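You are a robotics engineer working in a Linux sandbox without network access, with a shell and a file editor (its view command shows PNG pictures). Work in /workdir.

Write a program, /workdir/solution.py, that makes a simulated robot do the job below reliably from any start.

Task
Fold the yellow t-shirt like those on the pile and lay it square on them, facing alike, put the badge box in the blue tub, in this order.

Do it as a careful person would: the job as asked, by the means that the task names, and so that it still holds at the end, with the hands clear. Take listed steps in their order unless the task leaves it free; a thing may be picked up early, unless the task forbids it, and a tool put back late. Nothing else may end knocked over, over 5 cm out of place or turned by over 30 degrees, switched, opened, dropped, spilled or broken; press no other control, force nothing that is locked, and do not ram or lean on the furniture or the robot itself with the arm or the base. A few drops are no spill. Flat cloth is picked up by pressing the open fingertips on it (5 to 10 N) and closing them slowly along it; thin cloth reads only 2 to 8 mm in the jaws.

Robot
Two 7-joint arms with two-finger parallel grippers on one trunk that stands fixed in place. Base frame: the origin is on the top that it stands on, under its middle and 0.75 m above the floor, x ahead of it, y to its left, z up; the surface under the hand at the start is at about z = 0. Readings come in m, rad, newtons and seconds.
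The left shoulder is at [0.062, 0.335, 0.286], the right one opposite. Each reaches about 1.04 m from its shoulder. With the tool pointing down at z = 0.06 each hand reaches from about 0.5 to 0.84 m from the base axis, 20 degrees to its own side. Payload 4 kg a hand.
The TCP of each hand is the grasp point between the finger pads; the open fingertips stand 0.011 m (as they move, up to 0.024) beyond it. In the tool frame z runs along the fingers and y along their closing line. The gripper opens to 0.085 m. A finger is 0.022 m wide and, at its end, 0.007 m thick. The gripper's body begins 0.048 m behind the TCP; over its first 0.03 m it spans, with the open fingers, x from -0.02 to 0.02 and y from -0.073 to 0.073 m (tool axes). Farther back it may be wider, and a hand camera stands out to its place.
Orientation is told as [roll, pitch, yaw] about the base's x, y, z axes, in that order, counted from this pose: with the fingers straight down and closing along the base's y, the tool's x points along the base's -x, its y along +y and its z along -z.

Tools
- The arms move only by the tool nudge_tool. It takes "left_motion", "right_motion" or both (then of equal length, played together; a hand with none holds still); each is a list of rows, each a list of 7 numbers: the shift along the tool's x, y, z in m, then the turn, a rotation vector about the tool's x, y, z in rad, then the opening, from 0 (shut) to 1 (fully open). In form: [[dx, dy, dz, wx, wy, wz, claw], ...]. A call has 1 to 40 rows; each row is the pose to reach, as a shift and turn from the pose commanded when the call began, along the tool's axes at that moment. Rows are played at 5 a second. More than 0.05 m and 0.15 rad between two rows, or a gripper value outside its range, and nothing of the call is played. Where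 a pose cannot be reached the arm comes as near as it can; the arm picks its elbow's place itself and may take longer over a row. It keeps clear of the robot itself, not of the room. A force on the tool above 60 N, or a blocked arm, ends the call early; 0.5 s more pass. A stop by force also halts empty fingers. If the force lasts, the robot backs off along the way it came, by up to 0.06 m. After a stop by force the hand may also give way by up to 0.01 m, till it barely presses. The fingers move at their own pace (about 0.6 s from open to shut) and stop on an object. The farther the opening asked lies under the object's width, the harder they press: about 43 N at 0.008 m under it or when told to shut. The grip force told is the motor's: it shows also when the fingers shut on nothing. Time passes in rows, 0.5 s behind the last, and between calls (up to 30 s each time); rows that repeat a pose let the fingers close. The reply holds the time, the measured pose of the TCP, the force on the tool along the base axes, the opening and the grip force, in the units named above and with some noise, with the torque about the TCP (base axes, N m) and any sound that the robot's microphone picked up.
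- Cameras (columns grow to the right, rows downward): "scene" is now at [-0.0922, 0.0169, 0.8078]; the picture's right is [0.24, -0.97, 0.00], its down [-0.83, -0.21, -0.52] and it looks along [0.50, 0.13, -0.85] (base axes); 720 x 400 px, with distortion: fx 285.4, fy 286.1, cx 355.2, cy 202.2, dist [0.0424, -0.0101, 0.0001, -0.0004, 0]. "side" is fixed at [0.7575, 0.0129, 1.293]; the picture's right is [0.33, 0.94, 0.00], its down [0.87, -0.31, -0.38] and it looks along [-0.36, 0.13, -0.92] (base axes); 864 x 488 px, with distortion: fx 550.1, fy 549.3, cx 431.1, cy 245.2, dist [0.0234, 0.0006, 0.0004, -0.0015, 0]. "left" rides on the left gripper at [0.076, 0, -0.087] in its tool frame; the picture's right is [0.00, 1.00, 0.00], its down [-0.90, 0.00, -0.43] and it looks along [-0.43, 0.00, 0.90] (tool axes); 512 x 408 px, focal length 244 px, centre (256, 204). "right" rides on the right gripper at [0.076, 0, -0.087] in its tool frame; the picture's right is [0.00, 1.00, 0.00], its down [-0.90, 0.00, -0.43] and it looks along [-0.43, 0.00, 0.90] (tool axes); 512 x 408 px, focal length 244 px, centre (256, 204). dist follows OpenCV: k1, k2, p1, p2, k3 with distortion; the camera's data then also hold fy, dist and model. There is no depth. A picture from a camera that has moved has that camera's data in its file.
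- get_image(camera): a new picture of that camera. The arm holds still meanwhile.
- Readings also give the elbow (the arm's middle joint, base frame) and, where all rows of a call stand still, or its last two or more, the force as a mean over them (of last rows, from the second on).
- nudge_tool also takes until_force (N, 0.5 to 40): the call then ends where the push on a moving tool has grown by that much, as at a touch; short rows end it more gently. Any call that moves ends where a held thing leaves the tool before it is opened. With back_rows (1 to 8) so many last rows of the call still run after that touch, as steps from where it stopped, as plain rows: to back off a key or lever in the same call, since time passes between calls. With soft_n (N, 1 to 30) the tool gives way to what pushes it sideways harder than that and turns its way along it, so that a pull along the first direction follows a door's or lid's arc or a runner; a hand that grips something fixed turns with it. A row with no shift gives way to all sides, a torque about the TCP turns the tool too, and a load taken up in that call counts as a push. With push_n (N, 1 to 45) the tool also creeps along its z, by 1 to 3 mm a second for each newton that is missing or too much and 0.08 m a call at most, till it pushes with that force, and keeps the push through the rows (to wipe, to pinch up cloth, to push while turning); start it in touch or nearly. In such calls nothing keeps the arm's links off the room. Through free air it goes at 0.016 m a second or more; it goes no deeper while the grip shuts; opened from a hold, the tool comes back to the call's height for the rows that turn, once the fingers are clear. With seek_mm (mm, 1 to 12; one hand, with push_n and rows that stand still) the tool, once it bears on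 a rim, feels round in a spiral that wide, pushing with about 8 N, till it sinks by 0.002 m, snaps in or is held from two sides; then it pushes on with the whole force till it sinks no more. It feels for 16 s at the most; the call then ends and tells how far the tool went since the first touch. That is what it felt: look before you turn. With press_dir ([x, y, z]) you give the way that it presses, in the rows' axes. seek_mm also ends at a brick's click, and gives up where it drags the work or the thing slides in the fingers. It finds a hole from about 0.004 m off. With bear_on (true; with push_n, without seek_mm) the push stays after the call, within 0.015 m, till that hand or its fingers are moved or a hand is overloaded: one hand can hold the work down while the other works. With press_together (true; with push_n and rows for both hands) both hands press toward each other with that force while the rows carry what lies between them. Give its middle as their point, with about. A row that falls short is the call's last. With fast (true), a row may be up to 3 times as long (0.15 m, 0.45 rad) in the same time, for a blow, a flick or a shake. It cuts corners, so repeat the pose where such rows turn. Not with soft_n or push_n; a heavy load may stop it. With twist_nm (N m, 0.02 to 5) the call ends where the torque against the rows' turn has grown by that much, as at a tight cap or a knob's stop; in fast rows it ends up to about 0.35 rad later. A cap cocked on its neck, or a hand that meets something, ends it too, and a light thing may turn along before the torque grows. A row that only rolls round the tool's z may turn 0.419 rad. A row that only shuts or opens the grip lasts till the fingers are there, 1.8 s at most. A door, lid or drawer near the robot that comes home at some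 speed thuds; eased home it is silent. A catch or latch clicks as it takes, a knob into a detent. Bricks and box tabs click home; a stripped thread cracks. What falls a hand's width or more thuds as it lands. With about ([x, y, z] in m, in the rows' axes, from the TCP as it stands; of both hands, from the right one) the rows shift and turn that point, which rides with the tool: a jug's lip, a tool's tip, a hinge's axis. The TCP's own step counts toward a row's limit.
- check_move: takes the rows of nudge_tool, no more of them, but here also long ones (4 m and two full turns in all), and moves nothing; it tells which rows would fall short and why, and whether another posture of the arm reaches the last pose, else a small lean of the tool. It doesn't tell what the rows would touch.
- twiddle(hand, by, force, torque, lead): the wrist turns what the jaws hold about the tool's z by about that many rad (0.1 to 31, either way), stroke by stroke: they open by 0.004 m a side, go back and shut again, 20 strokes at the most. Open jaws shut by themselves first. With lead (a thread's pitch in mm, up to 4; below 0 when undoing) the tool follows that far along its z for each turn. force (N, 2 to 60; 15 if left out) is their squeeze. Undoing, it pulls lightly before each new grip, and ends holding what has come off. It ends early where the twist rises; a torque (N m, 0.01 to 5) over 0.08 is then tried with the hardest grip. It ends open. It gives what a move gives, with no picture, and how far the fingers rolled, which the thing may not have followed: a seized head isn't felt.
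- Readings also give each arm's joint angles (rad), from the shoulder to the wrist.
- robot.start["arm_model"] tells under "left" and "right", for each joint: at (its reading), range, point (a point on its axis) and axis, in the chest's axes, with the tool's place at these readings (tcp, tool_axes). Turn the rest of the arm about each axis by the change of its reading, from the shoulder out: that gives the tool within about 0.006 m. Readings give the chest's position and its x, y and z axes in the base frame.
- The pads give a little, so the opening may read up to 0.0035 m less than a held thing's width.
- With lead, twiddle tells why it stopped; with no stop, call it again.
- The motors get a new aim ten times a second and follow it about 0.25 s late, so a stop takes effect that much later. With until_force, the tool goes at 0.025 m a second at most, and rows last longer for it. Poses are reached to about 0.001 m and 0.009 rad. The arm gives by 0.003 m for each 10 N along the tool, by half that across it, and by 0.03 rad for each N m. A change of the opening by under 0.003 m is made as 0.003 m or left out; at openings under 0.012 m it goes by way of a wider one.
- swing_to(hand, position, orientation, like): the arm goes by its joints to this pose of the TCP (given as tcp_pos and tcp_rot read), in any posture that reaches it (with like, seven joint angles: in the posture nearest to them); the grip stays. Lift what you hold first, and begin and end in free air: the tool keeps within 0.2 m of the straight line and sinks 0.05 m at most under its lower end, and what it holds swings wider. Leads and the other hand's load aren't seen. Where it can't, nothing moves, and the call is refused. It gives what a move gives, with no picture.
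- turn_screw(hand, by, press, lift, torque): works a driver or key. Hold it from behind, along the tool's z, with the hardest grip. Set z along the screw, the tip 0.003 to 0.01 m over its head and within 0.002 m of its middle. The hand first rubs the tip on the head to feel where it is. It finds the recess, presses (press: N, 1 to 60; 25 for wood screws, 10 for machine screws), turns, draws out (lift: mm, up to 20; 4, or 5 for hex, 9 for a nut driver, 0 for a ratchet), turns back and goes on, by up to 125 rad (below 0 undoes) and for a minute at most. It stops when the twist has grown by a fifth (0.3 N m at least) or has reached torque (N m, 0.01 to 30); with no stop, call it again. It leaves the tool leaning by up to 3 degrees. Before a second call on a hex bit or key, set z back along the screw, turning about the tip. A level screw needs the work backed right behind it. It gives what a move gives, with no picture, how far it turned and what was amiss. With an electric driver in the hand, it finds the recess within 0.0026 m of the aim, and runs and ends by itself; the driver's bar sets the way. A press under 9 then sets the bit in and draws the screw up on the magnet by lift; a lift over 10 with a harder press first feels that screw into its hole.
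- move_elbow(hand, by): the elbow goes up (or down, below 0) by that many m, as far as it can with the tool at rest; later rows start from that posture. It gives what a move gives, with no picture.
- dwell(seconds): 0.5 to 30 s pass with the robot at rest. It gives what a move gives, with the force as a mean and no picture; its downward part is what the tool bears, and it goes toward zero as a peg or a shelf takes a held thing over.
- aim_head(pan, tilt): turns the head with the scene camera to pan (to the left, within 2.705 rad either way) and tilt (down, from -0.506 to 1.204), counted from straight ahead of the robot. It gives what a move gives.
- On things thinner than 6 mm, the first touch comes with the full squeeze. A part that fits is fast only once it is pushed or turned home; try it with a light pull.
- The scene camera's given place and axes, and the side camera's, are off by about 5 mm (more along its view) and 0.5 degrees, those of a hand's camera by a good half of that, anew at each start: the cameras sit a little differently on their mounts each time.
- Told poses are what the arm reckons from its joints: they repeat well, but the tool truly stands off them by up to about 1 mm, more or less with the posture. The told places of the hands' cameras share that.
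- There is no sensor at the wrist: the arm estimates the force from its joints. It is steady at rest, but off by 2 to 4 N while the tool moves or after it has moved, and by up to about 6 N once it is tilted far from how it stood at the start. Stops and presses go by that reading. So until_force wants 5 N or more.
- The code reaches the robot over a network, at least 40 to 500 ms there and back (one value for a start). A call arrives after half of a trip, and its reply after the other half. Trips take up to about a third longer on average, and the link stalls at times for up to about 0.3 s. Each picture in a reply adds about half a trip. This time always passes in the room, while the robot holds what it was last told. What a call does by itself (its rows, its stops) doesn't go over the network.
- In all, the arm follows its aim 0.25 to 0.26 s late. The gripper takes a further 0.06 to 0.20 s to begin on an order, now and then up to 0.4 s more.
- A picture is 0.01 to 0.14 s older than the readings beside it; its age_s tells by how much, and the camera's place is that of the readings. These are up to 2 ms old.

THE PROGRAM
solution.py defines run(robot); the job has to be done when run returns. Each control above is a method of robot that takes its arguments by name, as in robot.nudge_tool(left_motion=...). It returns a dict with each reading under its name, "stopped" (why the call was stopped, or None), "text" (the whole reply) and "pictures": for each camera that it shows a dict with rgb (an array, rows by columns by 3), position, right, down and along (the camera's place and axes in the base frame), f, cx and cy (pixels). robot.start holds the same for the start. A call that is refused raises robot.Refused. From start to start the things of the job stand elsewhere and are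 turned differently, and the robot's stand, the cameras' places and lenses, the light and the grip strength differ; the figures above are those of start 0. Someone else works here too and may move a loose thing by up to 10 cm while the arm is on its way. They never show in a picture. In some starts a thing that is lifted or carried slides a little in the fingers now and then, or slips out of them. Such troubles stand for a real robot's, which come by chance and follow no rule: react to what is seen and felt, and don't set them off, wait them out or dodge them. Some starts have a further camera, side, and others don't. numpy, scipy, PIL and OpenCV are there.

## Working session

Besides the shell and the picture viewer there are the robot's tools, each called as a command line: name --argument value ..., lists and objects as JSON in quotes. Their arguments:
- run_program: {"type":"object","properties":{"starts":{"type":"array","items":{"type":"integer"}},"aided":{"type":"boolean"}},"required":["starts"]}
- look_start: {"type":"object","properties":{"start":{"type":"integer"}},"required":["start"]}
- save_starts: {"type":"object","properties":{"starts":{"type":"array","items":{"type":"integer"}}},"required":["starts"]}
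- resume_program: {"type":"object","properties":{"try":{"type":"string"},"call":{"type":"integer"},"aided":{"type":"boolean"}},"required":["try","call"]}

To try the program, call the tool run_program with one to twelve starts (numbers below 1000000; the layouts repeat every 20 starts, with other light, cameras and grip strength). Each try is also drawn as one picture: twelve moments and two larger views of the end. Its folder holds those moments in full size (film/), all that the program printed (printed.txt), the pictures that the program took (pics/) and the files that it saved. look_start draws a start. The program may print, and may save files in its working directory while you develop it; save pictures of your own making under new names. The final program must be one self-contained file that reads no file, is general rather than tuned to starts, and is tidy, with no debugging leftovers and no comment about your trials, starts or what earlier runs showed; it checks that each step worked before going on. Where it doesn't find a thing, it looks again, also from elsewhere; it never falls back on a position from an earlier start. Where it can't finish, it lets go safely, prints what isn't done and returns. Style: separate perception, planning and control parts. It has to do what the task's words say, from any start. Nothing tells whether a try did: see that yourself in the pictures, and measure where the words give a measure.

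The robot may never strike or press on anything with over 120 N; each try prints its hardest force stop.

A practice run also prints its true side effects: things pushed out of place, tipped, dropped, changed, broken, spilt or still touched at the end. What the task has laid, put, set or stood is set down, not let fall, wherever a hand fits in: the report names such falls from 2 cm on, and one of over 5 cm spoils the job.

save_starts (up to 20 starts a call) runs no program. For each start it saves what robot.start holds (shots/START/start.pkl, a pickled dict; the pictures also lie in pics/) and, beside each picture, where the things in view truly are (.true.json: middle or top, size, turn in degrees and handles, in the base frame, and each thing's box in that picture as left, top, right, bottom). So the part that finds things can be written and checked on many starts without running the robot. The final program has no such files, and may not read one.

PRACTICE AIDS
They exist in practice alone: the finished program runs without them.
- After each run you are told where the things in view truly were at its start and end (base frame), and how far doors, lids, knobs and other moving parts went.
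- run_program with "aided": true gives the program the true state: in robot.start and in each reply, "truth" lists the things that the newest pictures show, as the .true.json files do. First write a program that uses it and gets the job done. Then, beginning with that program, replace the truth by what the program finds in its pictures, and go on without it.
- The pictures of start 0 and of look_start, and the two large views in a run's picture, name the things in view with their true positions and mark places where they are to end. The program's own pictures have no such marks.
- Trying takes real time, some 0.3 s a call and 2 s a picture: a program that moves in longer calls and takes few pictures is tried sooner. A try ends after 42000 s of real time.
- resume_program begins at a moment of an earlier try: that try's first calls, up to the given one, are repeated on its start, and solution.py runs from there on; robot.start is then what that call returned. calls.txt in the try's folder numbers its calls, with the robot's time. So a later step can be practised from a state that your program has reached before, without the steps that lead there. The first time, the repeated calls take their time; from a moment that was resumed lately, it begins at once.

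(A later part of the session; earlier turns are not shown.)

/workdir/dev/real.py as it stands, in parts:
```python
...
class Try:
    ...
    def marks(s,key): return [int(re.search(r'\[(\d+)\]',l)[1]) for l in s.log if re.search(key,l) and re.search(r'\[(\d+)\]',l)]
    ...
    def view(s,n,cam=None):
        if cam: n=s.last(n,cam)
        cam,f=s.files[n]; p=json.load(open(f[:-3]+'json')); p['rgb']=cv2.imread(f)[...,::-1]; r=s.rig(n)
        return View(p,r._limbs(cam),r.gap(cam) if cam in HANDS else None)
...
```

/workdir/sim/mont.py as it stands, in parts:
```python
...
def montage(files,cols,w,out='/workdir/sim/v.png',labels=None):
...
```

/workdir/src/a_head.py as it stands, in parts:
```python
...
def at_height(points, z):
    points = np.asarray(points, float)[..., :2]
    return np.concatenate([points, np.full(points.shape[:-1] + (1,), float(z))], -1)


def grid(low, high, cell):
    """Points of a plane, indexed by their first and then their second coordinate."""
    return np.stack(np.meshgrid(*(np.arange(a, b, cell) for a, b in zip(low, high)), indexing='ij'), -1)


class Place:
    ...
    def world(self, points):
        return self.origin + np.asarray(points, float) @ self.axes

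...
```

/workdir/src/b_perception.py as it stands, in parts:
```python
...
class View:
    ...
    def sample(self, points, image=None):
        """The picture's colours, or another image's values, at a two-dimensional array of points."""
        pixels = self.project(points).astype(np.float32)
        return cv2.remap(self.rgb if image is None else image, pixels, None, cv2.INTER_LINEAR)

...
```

View /workdir/runs/012_start12/film.png

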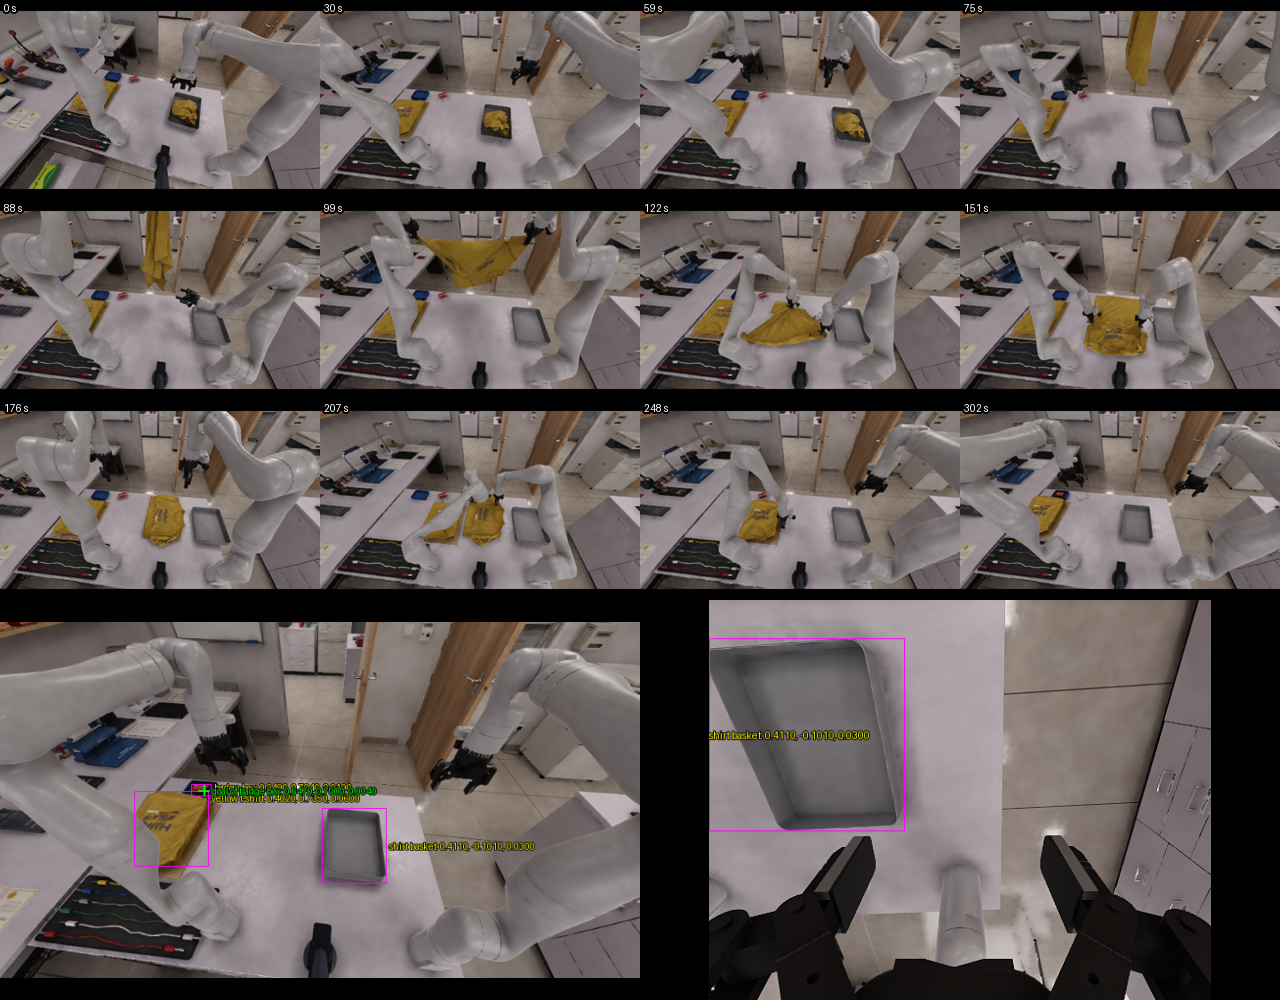

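```bash
cd /workdir; cat dev/pick.py; cat dev/real.py; sed -n '/> \[9[0-9]\] lay_on_pile/,/SQUARE/p' runs/012_start12/log.txt | cut -c1-170 | head -90
```

```text
"""pick.py RUN COLS W 'spec' ... ; spec = KEY[+k]:camera[:x0,y0,x1,y1]  -> k-th picture of that camera after the log line matching KEY"""
import sys,re,glob,cv2,numpy as np
sys.path.insert(0,'/workdir/sim'); import mont
run,cols,w=sys.argv[1],int(sys.argv[2]),int(sys.argv[3]); ims=[];labels=[]
lanes=None
if '@' in run: run,l=run.split('@'); lanes=[int(x) for x in l.split(',')]
dirs=sorted(glob.glob(f'/workdir/runs/{run}_*start*'),key=lambda d:int(re.findall(r'start(\d+)',d)[-1]))
for d in dirs:
    lane=int(re.findall(r'start(\d+)',d)[-1])
    if lanes and lane not in lanes: continue
    L=open(d+'/log.txt').read().split('\n')
    for spec in sys.argv[4:]:
        p=spec.split(':'); m=re.match(r'(.*?)(?:#(\d+))?([+-]\d+)?$',p[0]); key,occ,k=m[1],int(m[2] or 0),int(m[3] or 0)
        hit=[l for l in L if re.search(key,l) and re.search(r'\[(\d+)\]',l)]
        im=None
        if len(hit)>occ:
            n=int(re.search(r'\[(\d+)\]',hit[occ])[1]); fs=sorted(glob.glob(f'{d}/pics/*_{p[1]}.png')); ns=[0]+[int(re.search(r'\[(\d+)\]',l)[1]) for l in L if 'get_image' in l and p[1] in l]
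            i=sum(x<=n for x in ns)+k
            if 0<=i<len(fs):
                im=cv2.imread(fs[i]); lab=f'{lane}:{ns[i]}'
                if len(p)>2: x0,y0,x1,y1=map(int,p[2].split(',')); im=im[y0:y1,x0:x1]
        if im is not None: ims.append(im); labels.append(lab)
        elif len(sys.argv)>5: ims.append(np.zeros((10,20,3),np.uint8)); labels.append(str(lane))
mont.montage(ims,cols,w,labels=labels)
"""offline access to real tries: views with limbs, states"""
import json,glob,re,os,sys,numpy as np,cv2
sys.path.insert(0,'/workdir/sim'); import mont
np.set_printoptions(precision=3,suppress=True,linewidth=220)
for _f in sorted(glob.glob('/workdir/src/?_*.py')): exec(compile(open(_f).read(),_f,'exec'))
class Try:
    def __init__(s,run,lane):
        s.dir=glob.glob(f'/workdir/runs/{run}_*start{lane}')[0]; s.lane=lane
        s.calls=[d for d in map(json.loads,open(s.dir+'/calls.jsonl')) if 'r' in d]; s.log=open(s.dir+'/log.txt').read().split('\n')
        s.files={}
        for cam in('scene','left','right','side'):
            fs=[f for f in sorted(glob.glob(f'{s.dir}/pics/*_{cam}.png')) if not os.path.basename(f).startswith('000_')]
            for d,f in zip([d for d in s.calls if d['name']=='get_image' and d['kw']['camera']==cam],fs): s.files[d['n']]=(cam,f)
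    def state(s,n): return [d['r'] for d in s.calls if d['n']<=n and 'left_tcp_pos' in d['r']][-1]
    def truth(s,n,name='yellow t-shirt'): return [t for d in s.calls if d['n']<=n for t in d['r'].get('truth') or [] if t['name']==name][-1]
    def marks(s,key): return [int(re.search(r'\[(\d+)\]',l)[1]) for l in s.log if re.search(key,l) and re.search(r'\[(\d+)\]',l)]
    def rig(s,n):
        r=Rig.__new__(Rig); r.state=s.state(n); return r
    def tip(s,n,h): return s.rig(n)._measured(h)[0]
    def last(s,n,cam): return max(k for k,(c,f) in s.files.items() if k<=n and c==cam)
    def view(s,n,cam=None):
        if cam: n=s.last(n,cam)
        cam,f=s.files[n]; p=json.load(open(f[:-3]+'json')); p['rgb']=cv2.imread(f)[...,::-1]; r=s.rig(n)
        return View(p,r._limbs(cam),r.gap(cam) if cam in HANDS else None)
    def pile(s,n=999):
        l=[l for l in s.log if re.search(r'< .*find_pile B',l) and int(re.search(r'\[(\d+)\]',l)[1])<=n][-1]; v=[float(x) for x in re.findall(r'-?\d+\.?\d*',l.split('B(')[1])]
        return Block(v[0],v[1],v[2],v[3:6])
> [98] lay_on_pile
< [98] t=197.4 fold_misfits [-0.017 -0.014]
> [98] pinch
   [99] nudge_tool 10 {'fast': True} t=200.4 dt=3.0 real=37 09:11 
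        l [0.624 0.142 0.027] F[-1.4  1.4  6.7] w=0.046 g=1.1 q[ 0.8  1.2  1.2  1.3 -1.1  1.3 -1.2]
        r [ 0.615 -0.102  0.027] F[-1.2 -1.1  5.2] w=0.0456 g=0.5 q[ 0.2  1.  -0.3  1.2  0.4  1.   0.9]
   [100] nudge_tool 4 {'push_n': 8.0} t=207.5 dt=7.1 real=402 09:17 
        l [0.624 0.142 0.029] F[0.8 0.1 7.9] w=0.0051 g=37.8 q[ 0.8  1.2  1.2  1.3 -1.1  1.3 -1.2]
        r [ 0.616 -0.102  0.028] F[-0.2 -0.6  8.1] w=0.0059 g=8.8 q[ 0.2  1.  -0.3  1.2  0.4  1.   0.9]
< [100] t=207.5 pinch None
   [101] get_image  {'camera': 'left'} t=207.5 dt=0.0 real=13 09:18 
   [102] get_image  {'camera': 'right'} t=207.5 dt=0.0 real=14 09:18 
   [103] nudge_tool 31  t=215.7 dt=8.2 real=322 09:23 
        l [0.513 0.291 0.611] F[-0.5 -1.1 -1.7] w=0.0043 g=37.8 q[ 0.4  0.2  1.1  1.  -0.9  1.8  0.2]
        r [0.272 0.262 0.608] F[ 0.2  2.5 -1.7] w=0.0055 g=6.7 q[ 1.   0.4 -0.4  0.6  0.1  1.4 -1.2]
   stance [0.4   0.279 0.596 1.432 0.   ] 0.244
   [104] get_image  {'camera': 'side'} t=215.7 dt=0.0 real=13 09:23 
   [105] get_image  {'camera': 'scene'} t=215.7 dt=0.0 real=14 09:24 
   [106] nudge_tool 20 {'fast': True} t=223.8 dt=8.1 real=286 09:28 
        l [0.522 0.23  0.087] F[-2.7 -1.3  3.2] w=0.0039 g=37.6 q[ 0.9  0.9  0.6  1.5  0.1  1.1 -0.5]
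        r [0.278 0.224 0.087] F[ 0.   2.3 -0.4] w=0.0055 g=6.3 q[ 0.7  0.8 -0.5  1.9  0.1  0.  -1.1]
   stance [0.401 0.24  0.067 1.432 1.   ] 0.244
   [107] get_image  {'camera': 'left'} t=223.8 dt=0.0 real=8 09:29 
   [108] get_image  {'camera': 'right'} t=223.8 dt=0.0 real=10 09:29 
   [109] get_image  {'camera': 'side'} t=223.8 dt=0.0 real=11 09:29 
   [110] nudge_tool 5  t=226.7 dt=2.9 real=50 09:30 
        l [0.524 0.166 0.177] F[-0.9  0.7  0.7] w=0.0394 g=0.1 q[ 1.   0.9  0.6  1.3  0.1  1.4 -0.5]
        r [0.279 0.161 0.176] F[1.9 0.1 0.3] w=0.0406 g=0.0 q[ 0.4  0.6 -0.7  2.   0.1  0.2 -1. ]
< [110] t=226.7 lay_on_pile None
   [111] get_image  {'camera': 'side'} t=226.7 dt=0.0 real=2 09:30 
> [111] check_on_pile
   [112] nudge_tool 11 {'fast': True} t=230.0 dt=3.3 real=8 09:30 
        l [0.377 0.395 0.444] F[-0.1  0.1 -0.1] w=0.085 g=0.0 q[ 1.   0.   1.3  1.4 -0.   1.7 -1.3]
        r [ 0.42  -0.2    0.373] F[ 0.1  1.6 -0.2] w=0.085 g=0.1 q[-0.2  0.2 -0.6  1.4  0.1  1.5 -0.1]
   [113] get_image  {'camera': 'left'} t=230.0 dt=0.0 real=2 09:30 
  find_print 0.1573 P([0.183 0.358] -86) area 0.096
< [113] t=230.0 lies_square False
  SQUARE offset [-0.009 -0.011] angle 2.9 low [-0.033  0.005] high [ 0.01  -0.002] False
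```

```bash
cd /workdir; cat > dev/ortho.py <<'E'
"""ortho.py RUN lanes : top views (0.75 mm/px) of the halved shirt and of the result on the pile"""
import sys; sys.path.insert(0,'/workdir/dev')
from real import *
def ortho(view,place,lo,hi,z,cell=0.001):
    g=grid(lo,hi,cell); im=view.sample(at_height(place.world(g),z)); return np.ascontiguousarray(np.clip(im*1.25,0,255).astype(np.uint8)[...,::-1])
def rect(im,lo,cell,a,b,col):
    p=[tuple(np.rint((np.array(q)-lo)/cell).astype(int)[::-1].tolist()) for q in (a,b)]; cv2.rectangle(im,p[0],p[1],col,1)
if __name__=='__main__':
    ims=[];labs=[]
    for lane in map(int,sys.argv[2].split(',')):
        T=Try(sys.argv[1],lane)
        for n in T.marks(r'< .*lies_square'):
            pile=T.pile(n); lo=np.array((-.25,-.2)); im=ortho(T.view(n,'left'),pile,lo,-lo,pile.top+0.02); rect(im,lo,.001,-pile.size[:2]/2,pile.size[:2]/2,(0,255,0)); ims.append(im); labs.append(f'{lane}:{n}')
    mont.montage(ims,int(sys.argv[3]) if len(sys.argv)>3 else 3,400,labels=labs)
E
python dev/ortho.py 012 12,13,14,15,16 3; cp sim/v.png sim/v1.png; python dev/pick.py 012 3 512 '< .*lies_square-1:left' '< .*lies_square+0:left' '< .*lies_square+1:left'; cp sim/v.png sim/v2.png
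```

```text
(no output)
```

View /workdir/sim/v1.png

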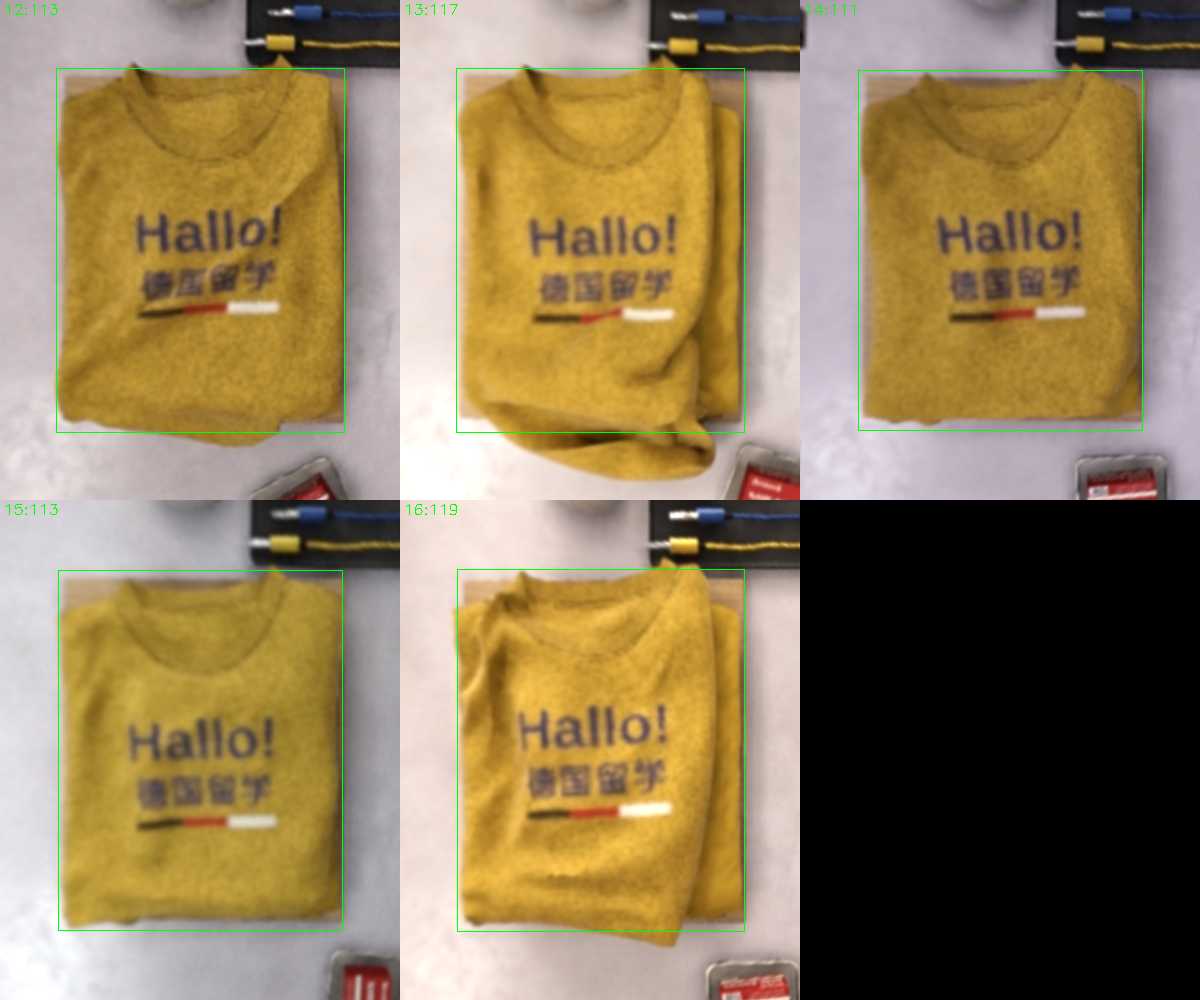

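View /workdir/sim/v2.png

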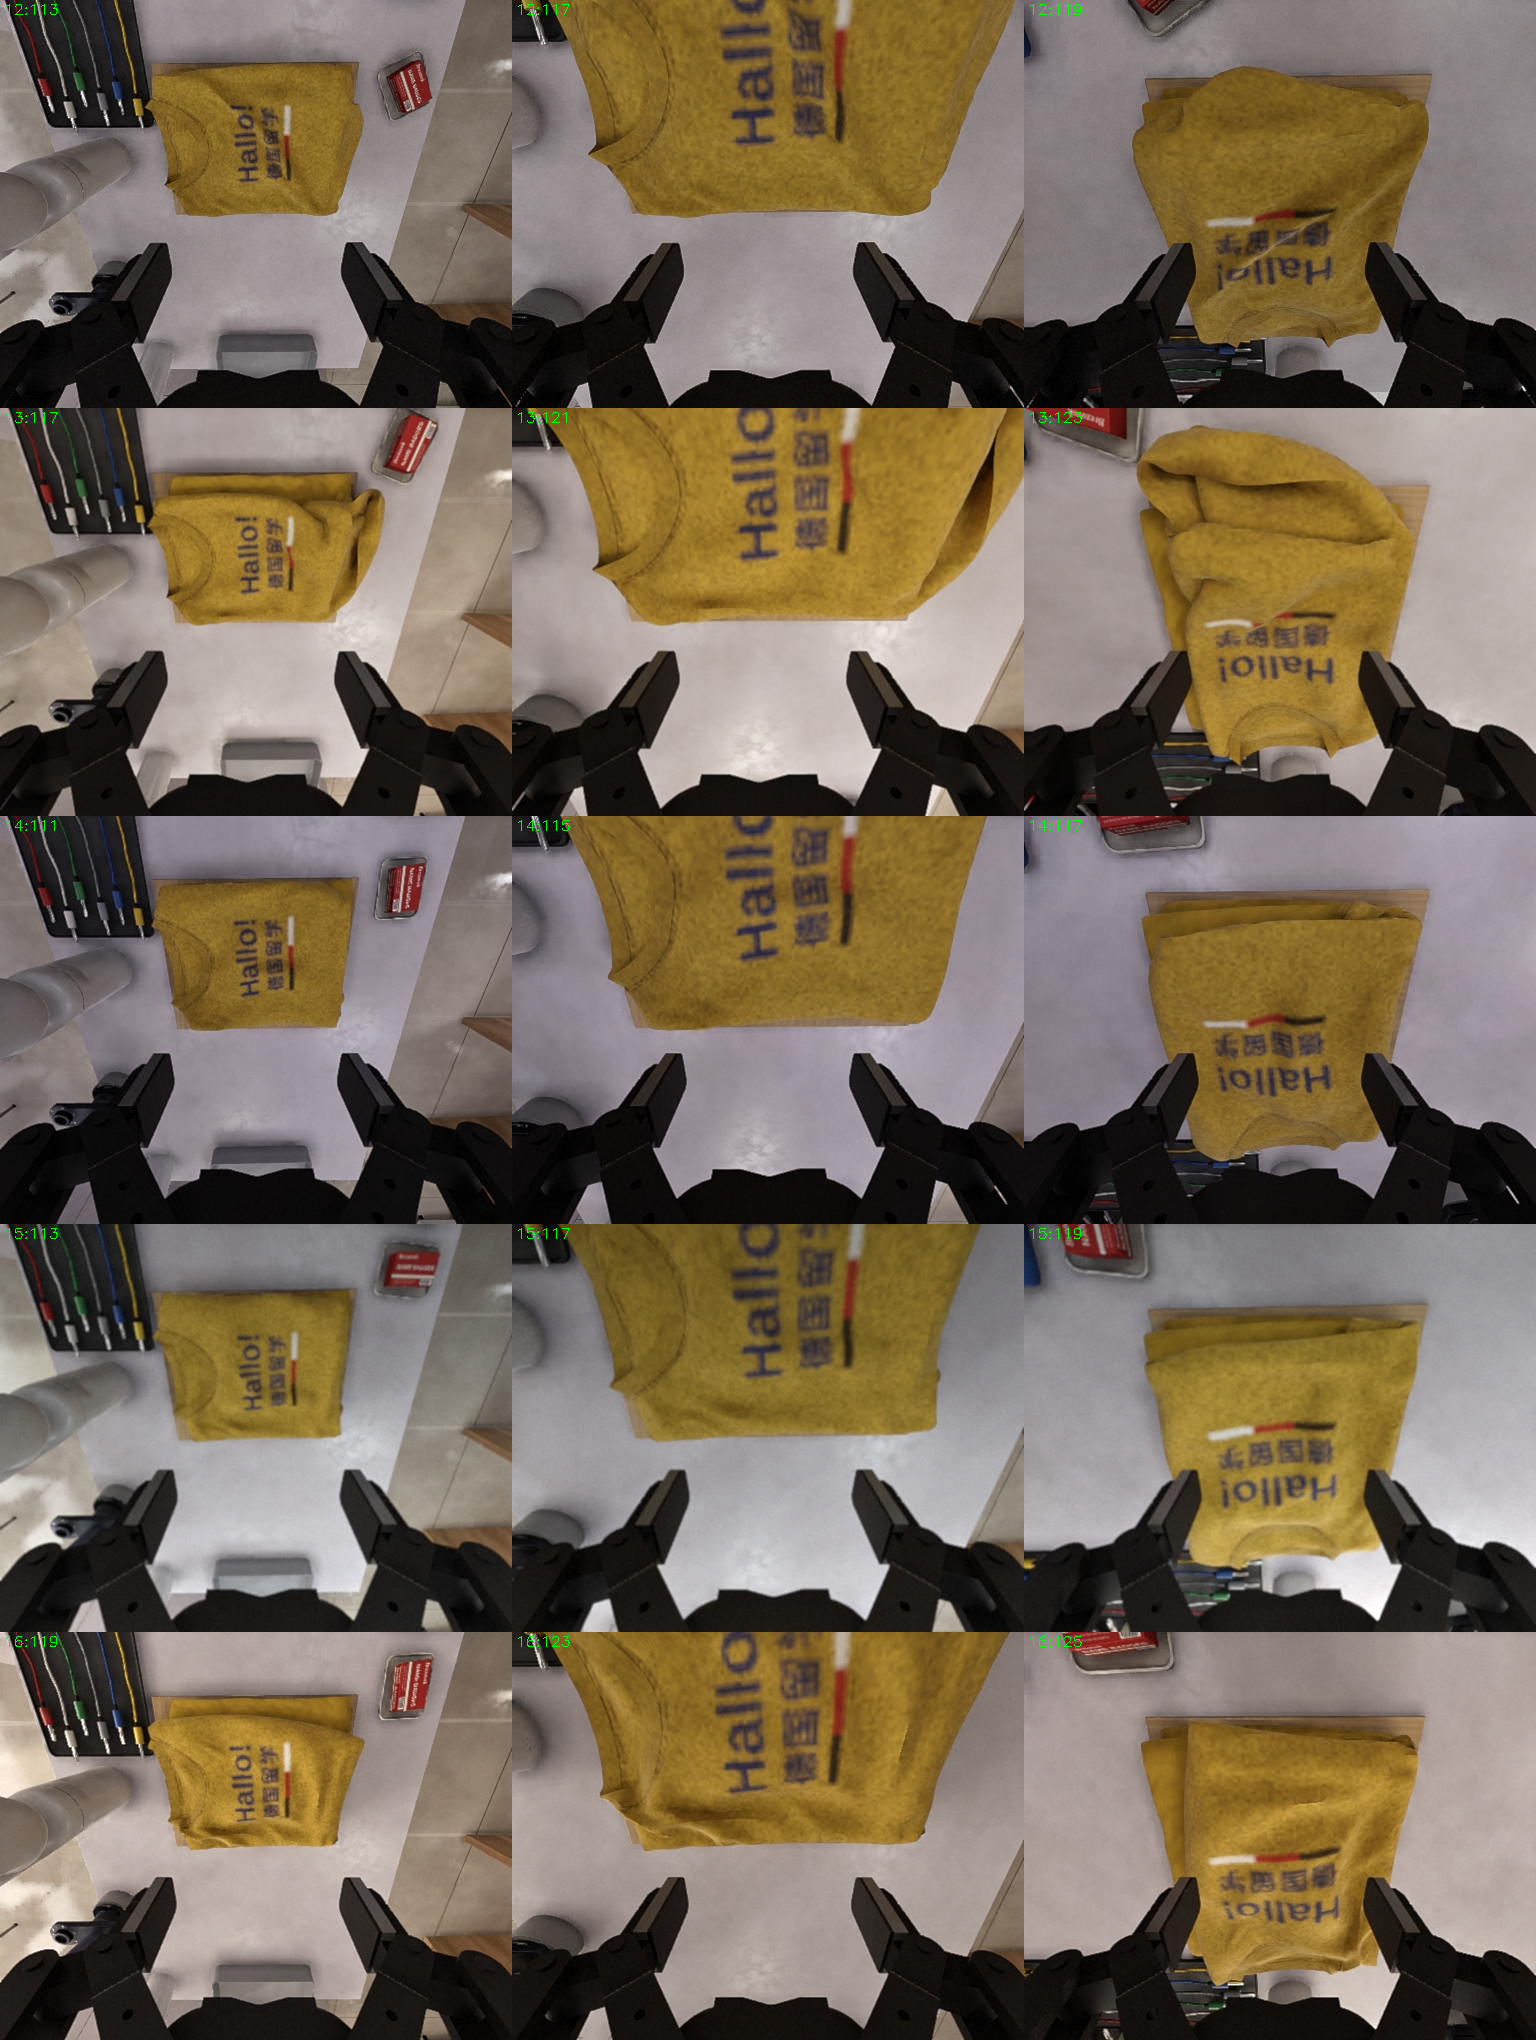

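```bash
cd /workdir; python dev/pick.py 012 3 600 '< .*lay_on_pile-3:side:180,60,780,440' '< .*lay_on_pile-1:scene:200,0,560,300' '< .*lay_on_pile-2:side:180,60,780,440'; cp sim/v.png sim/v1.png; python dev/pick.py 012 3 600 '< .*spread+0:side:180,60,780,440' '< .*fold_in_half+0:side:180,60,780,440' '< .*is_halved-1:right' ; cp sim/v.png sim/v2.png
```

```text
(no output)
```

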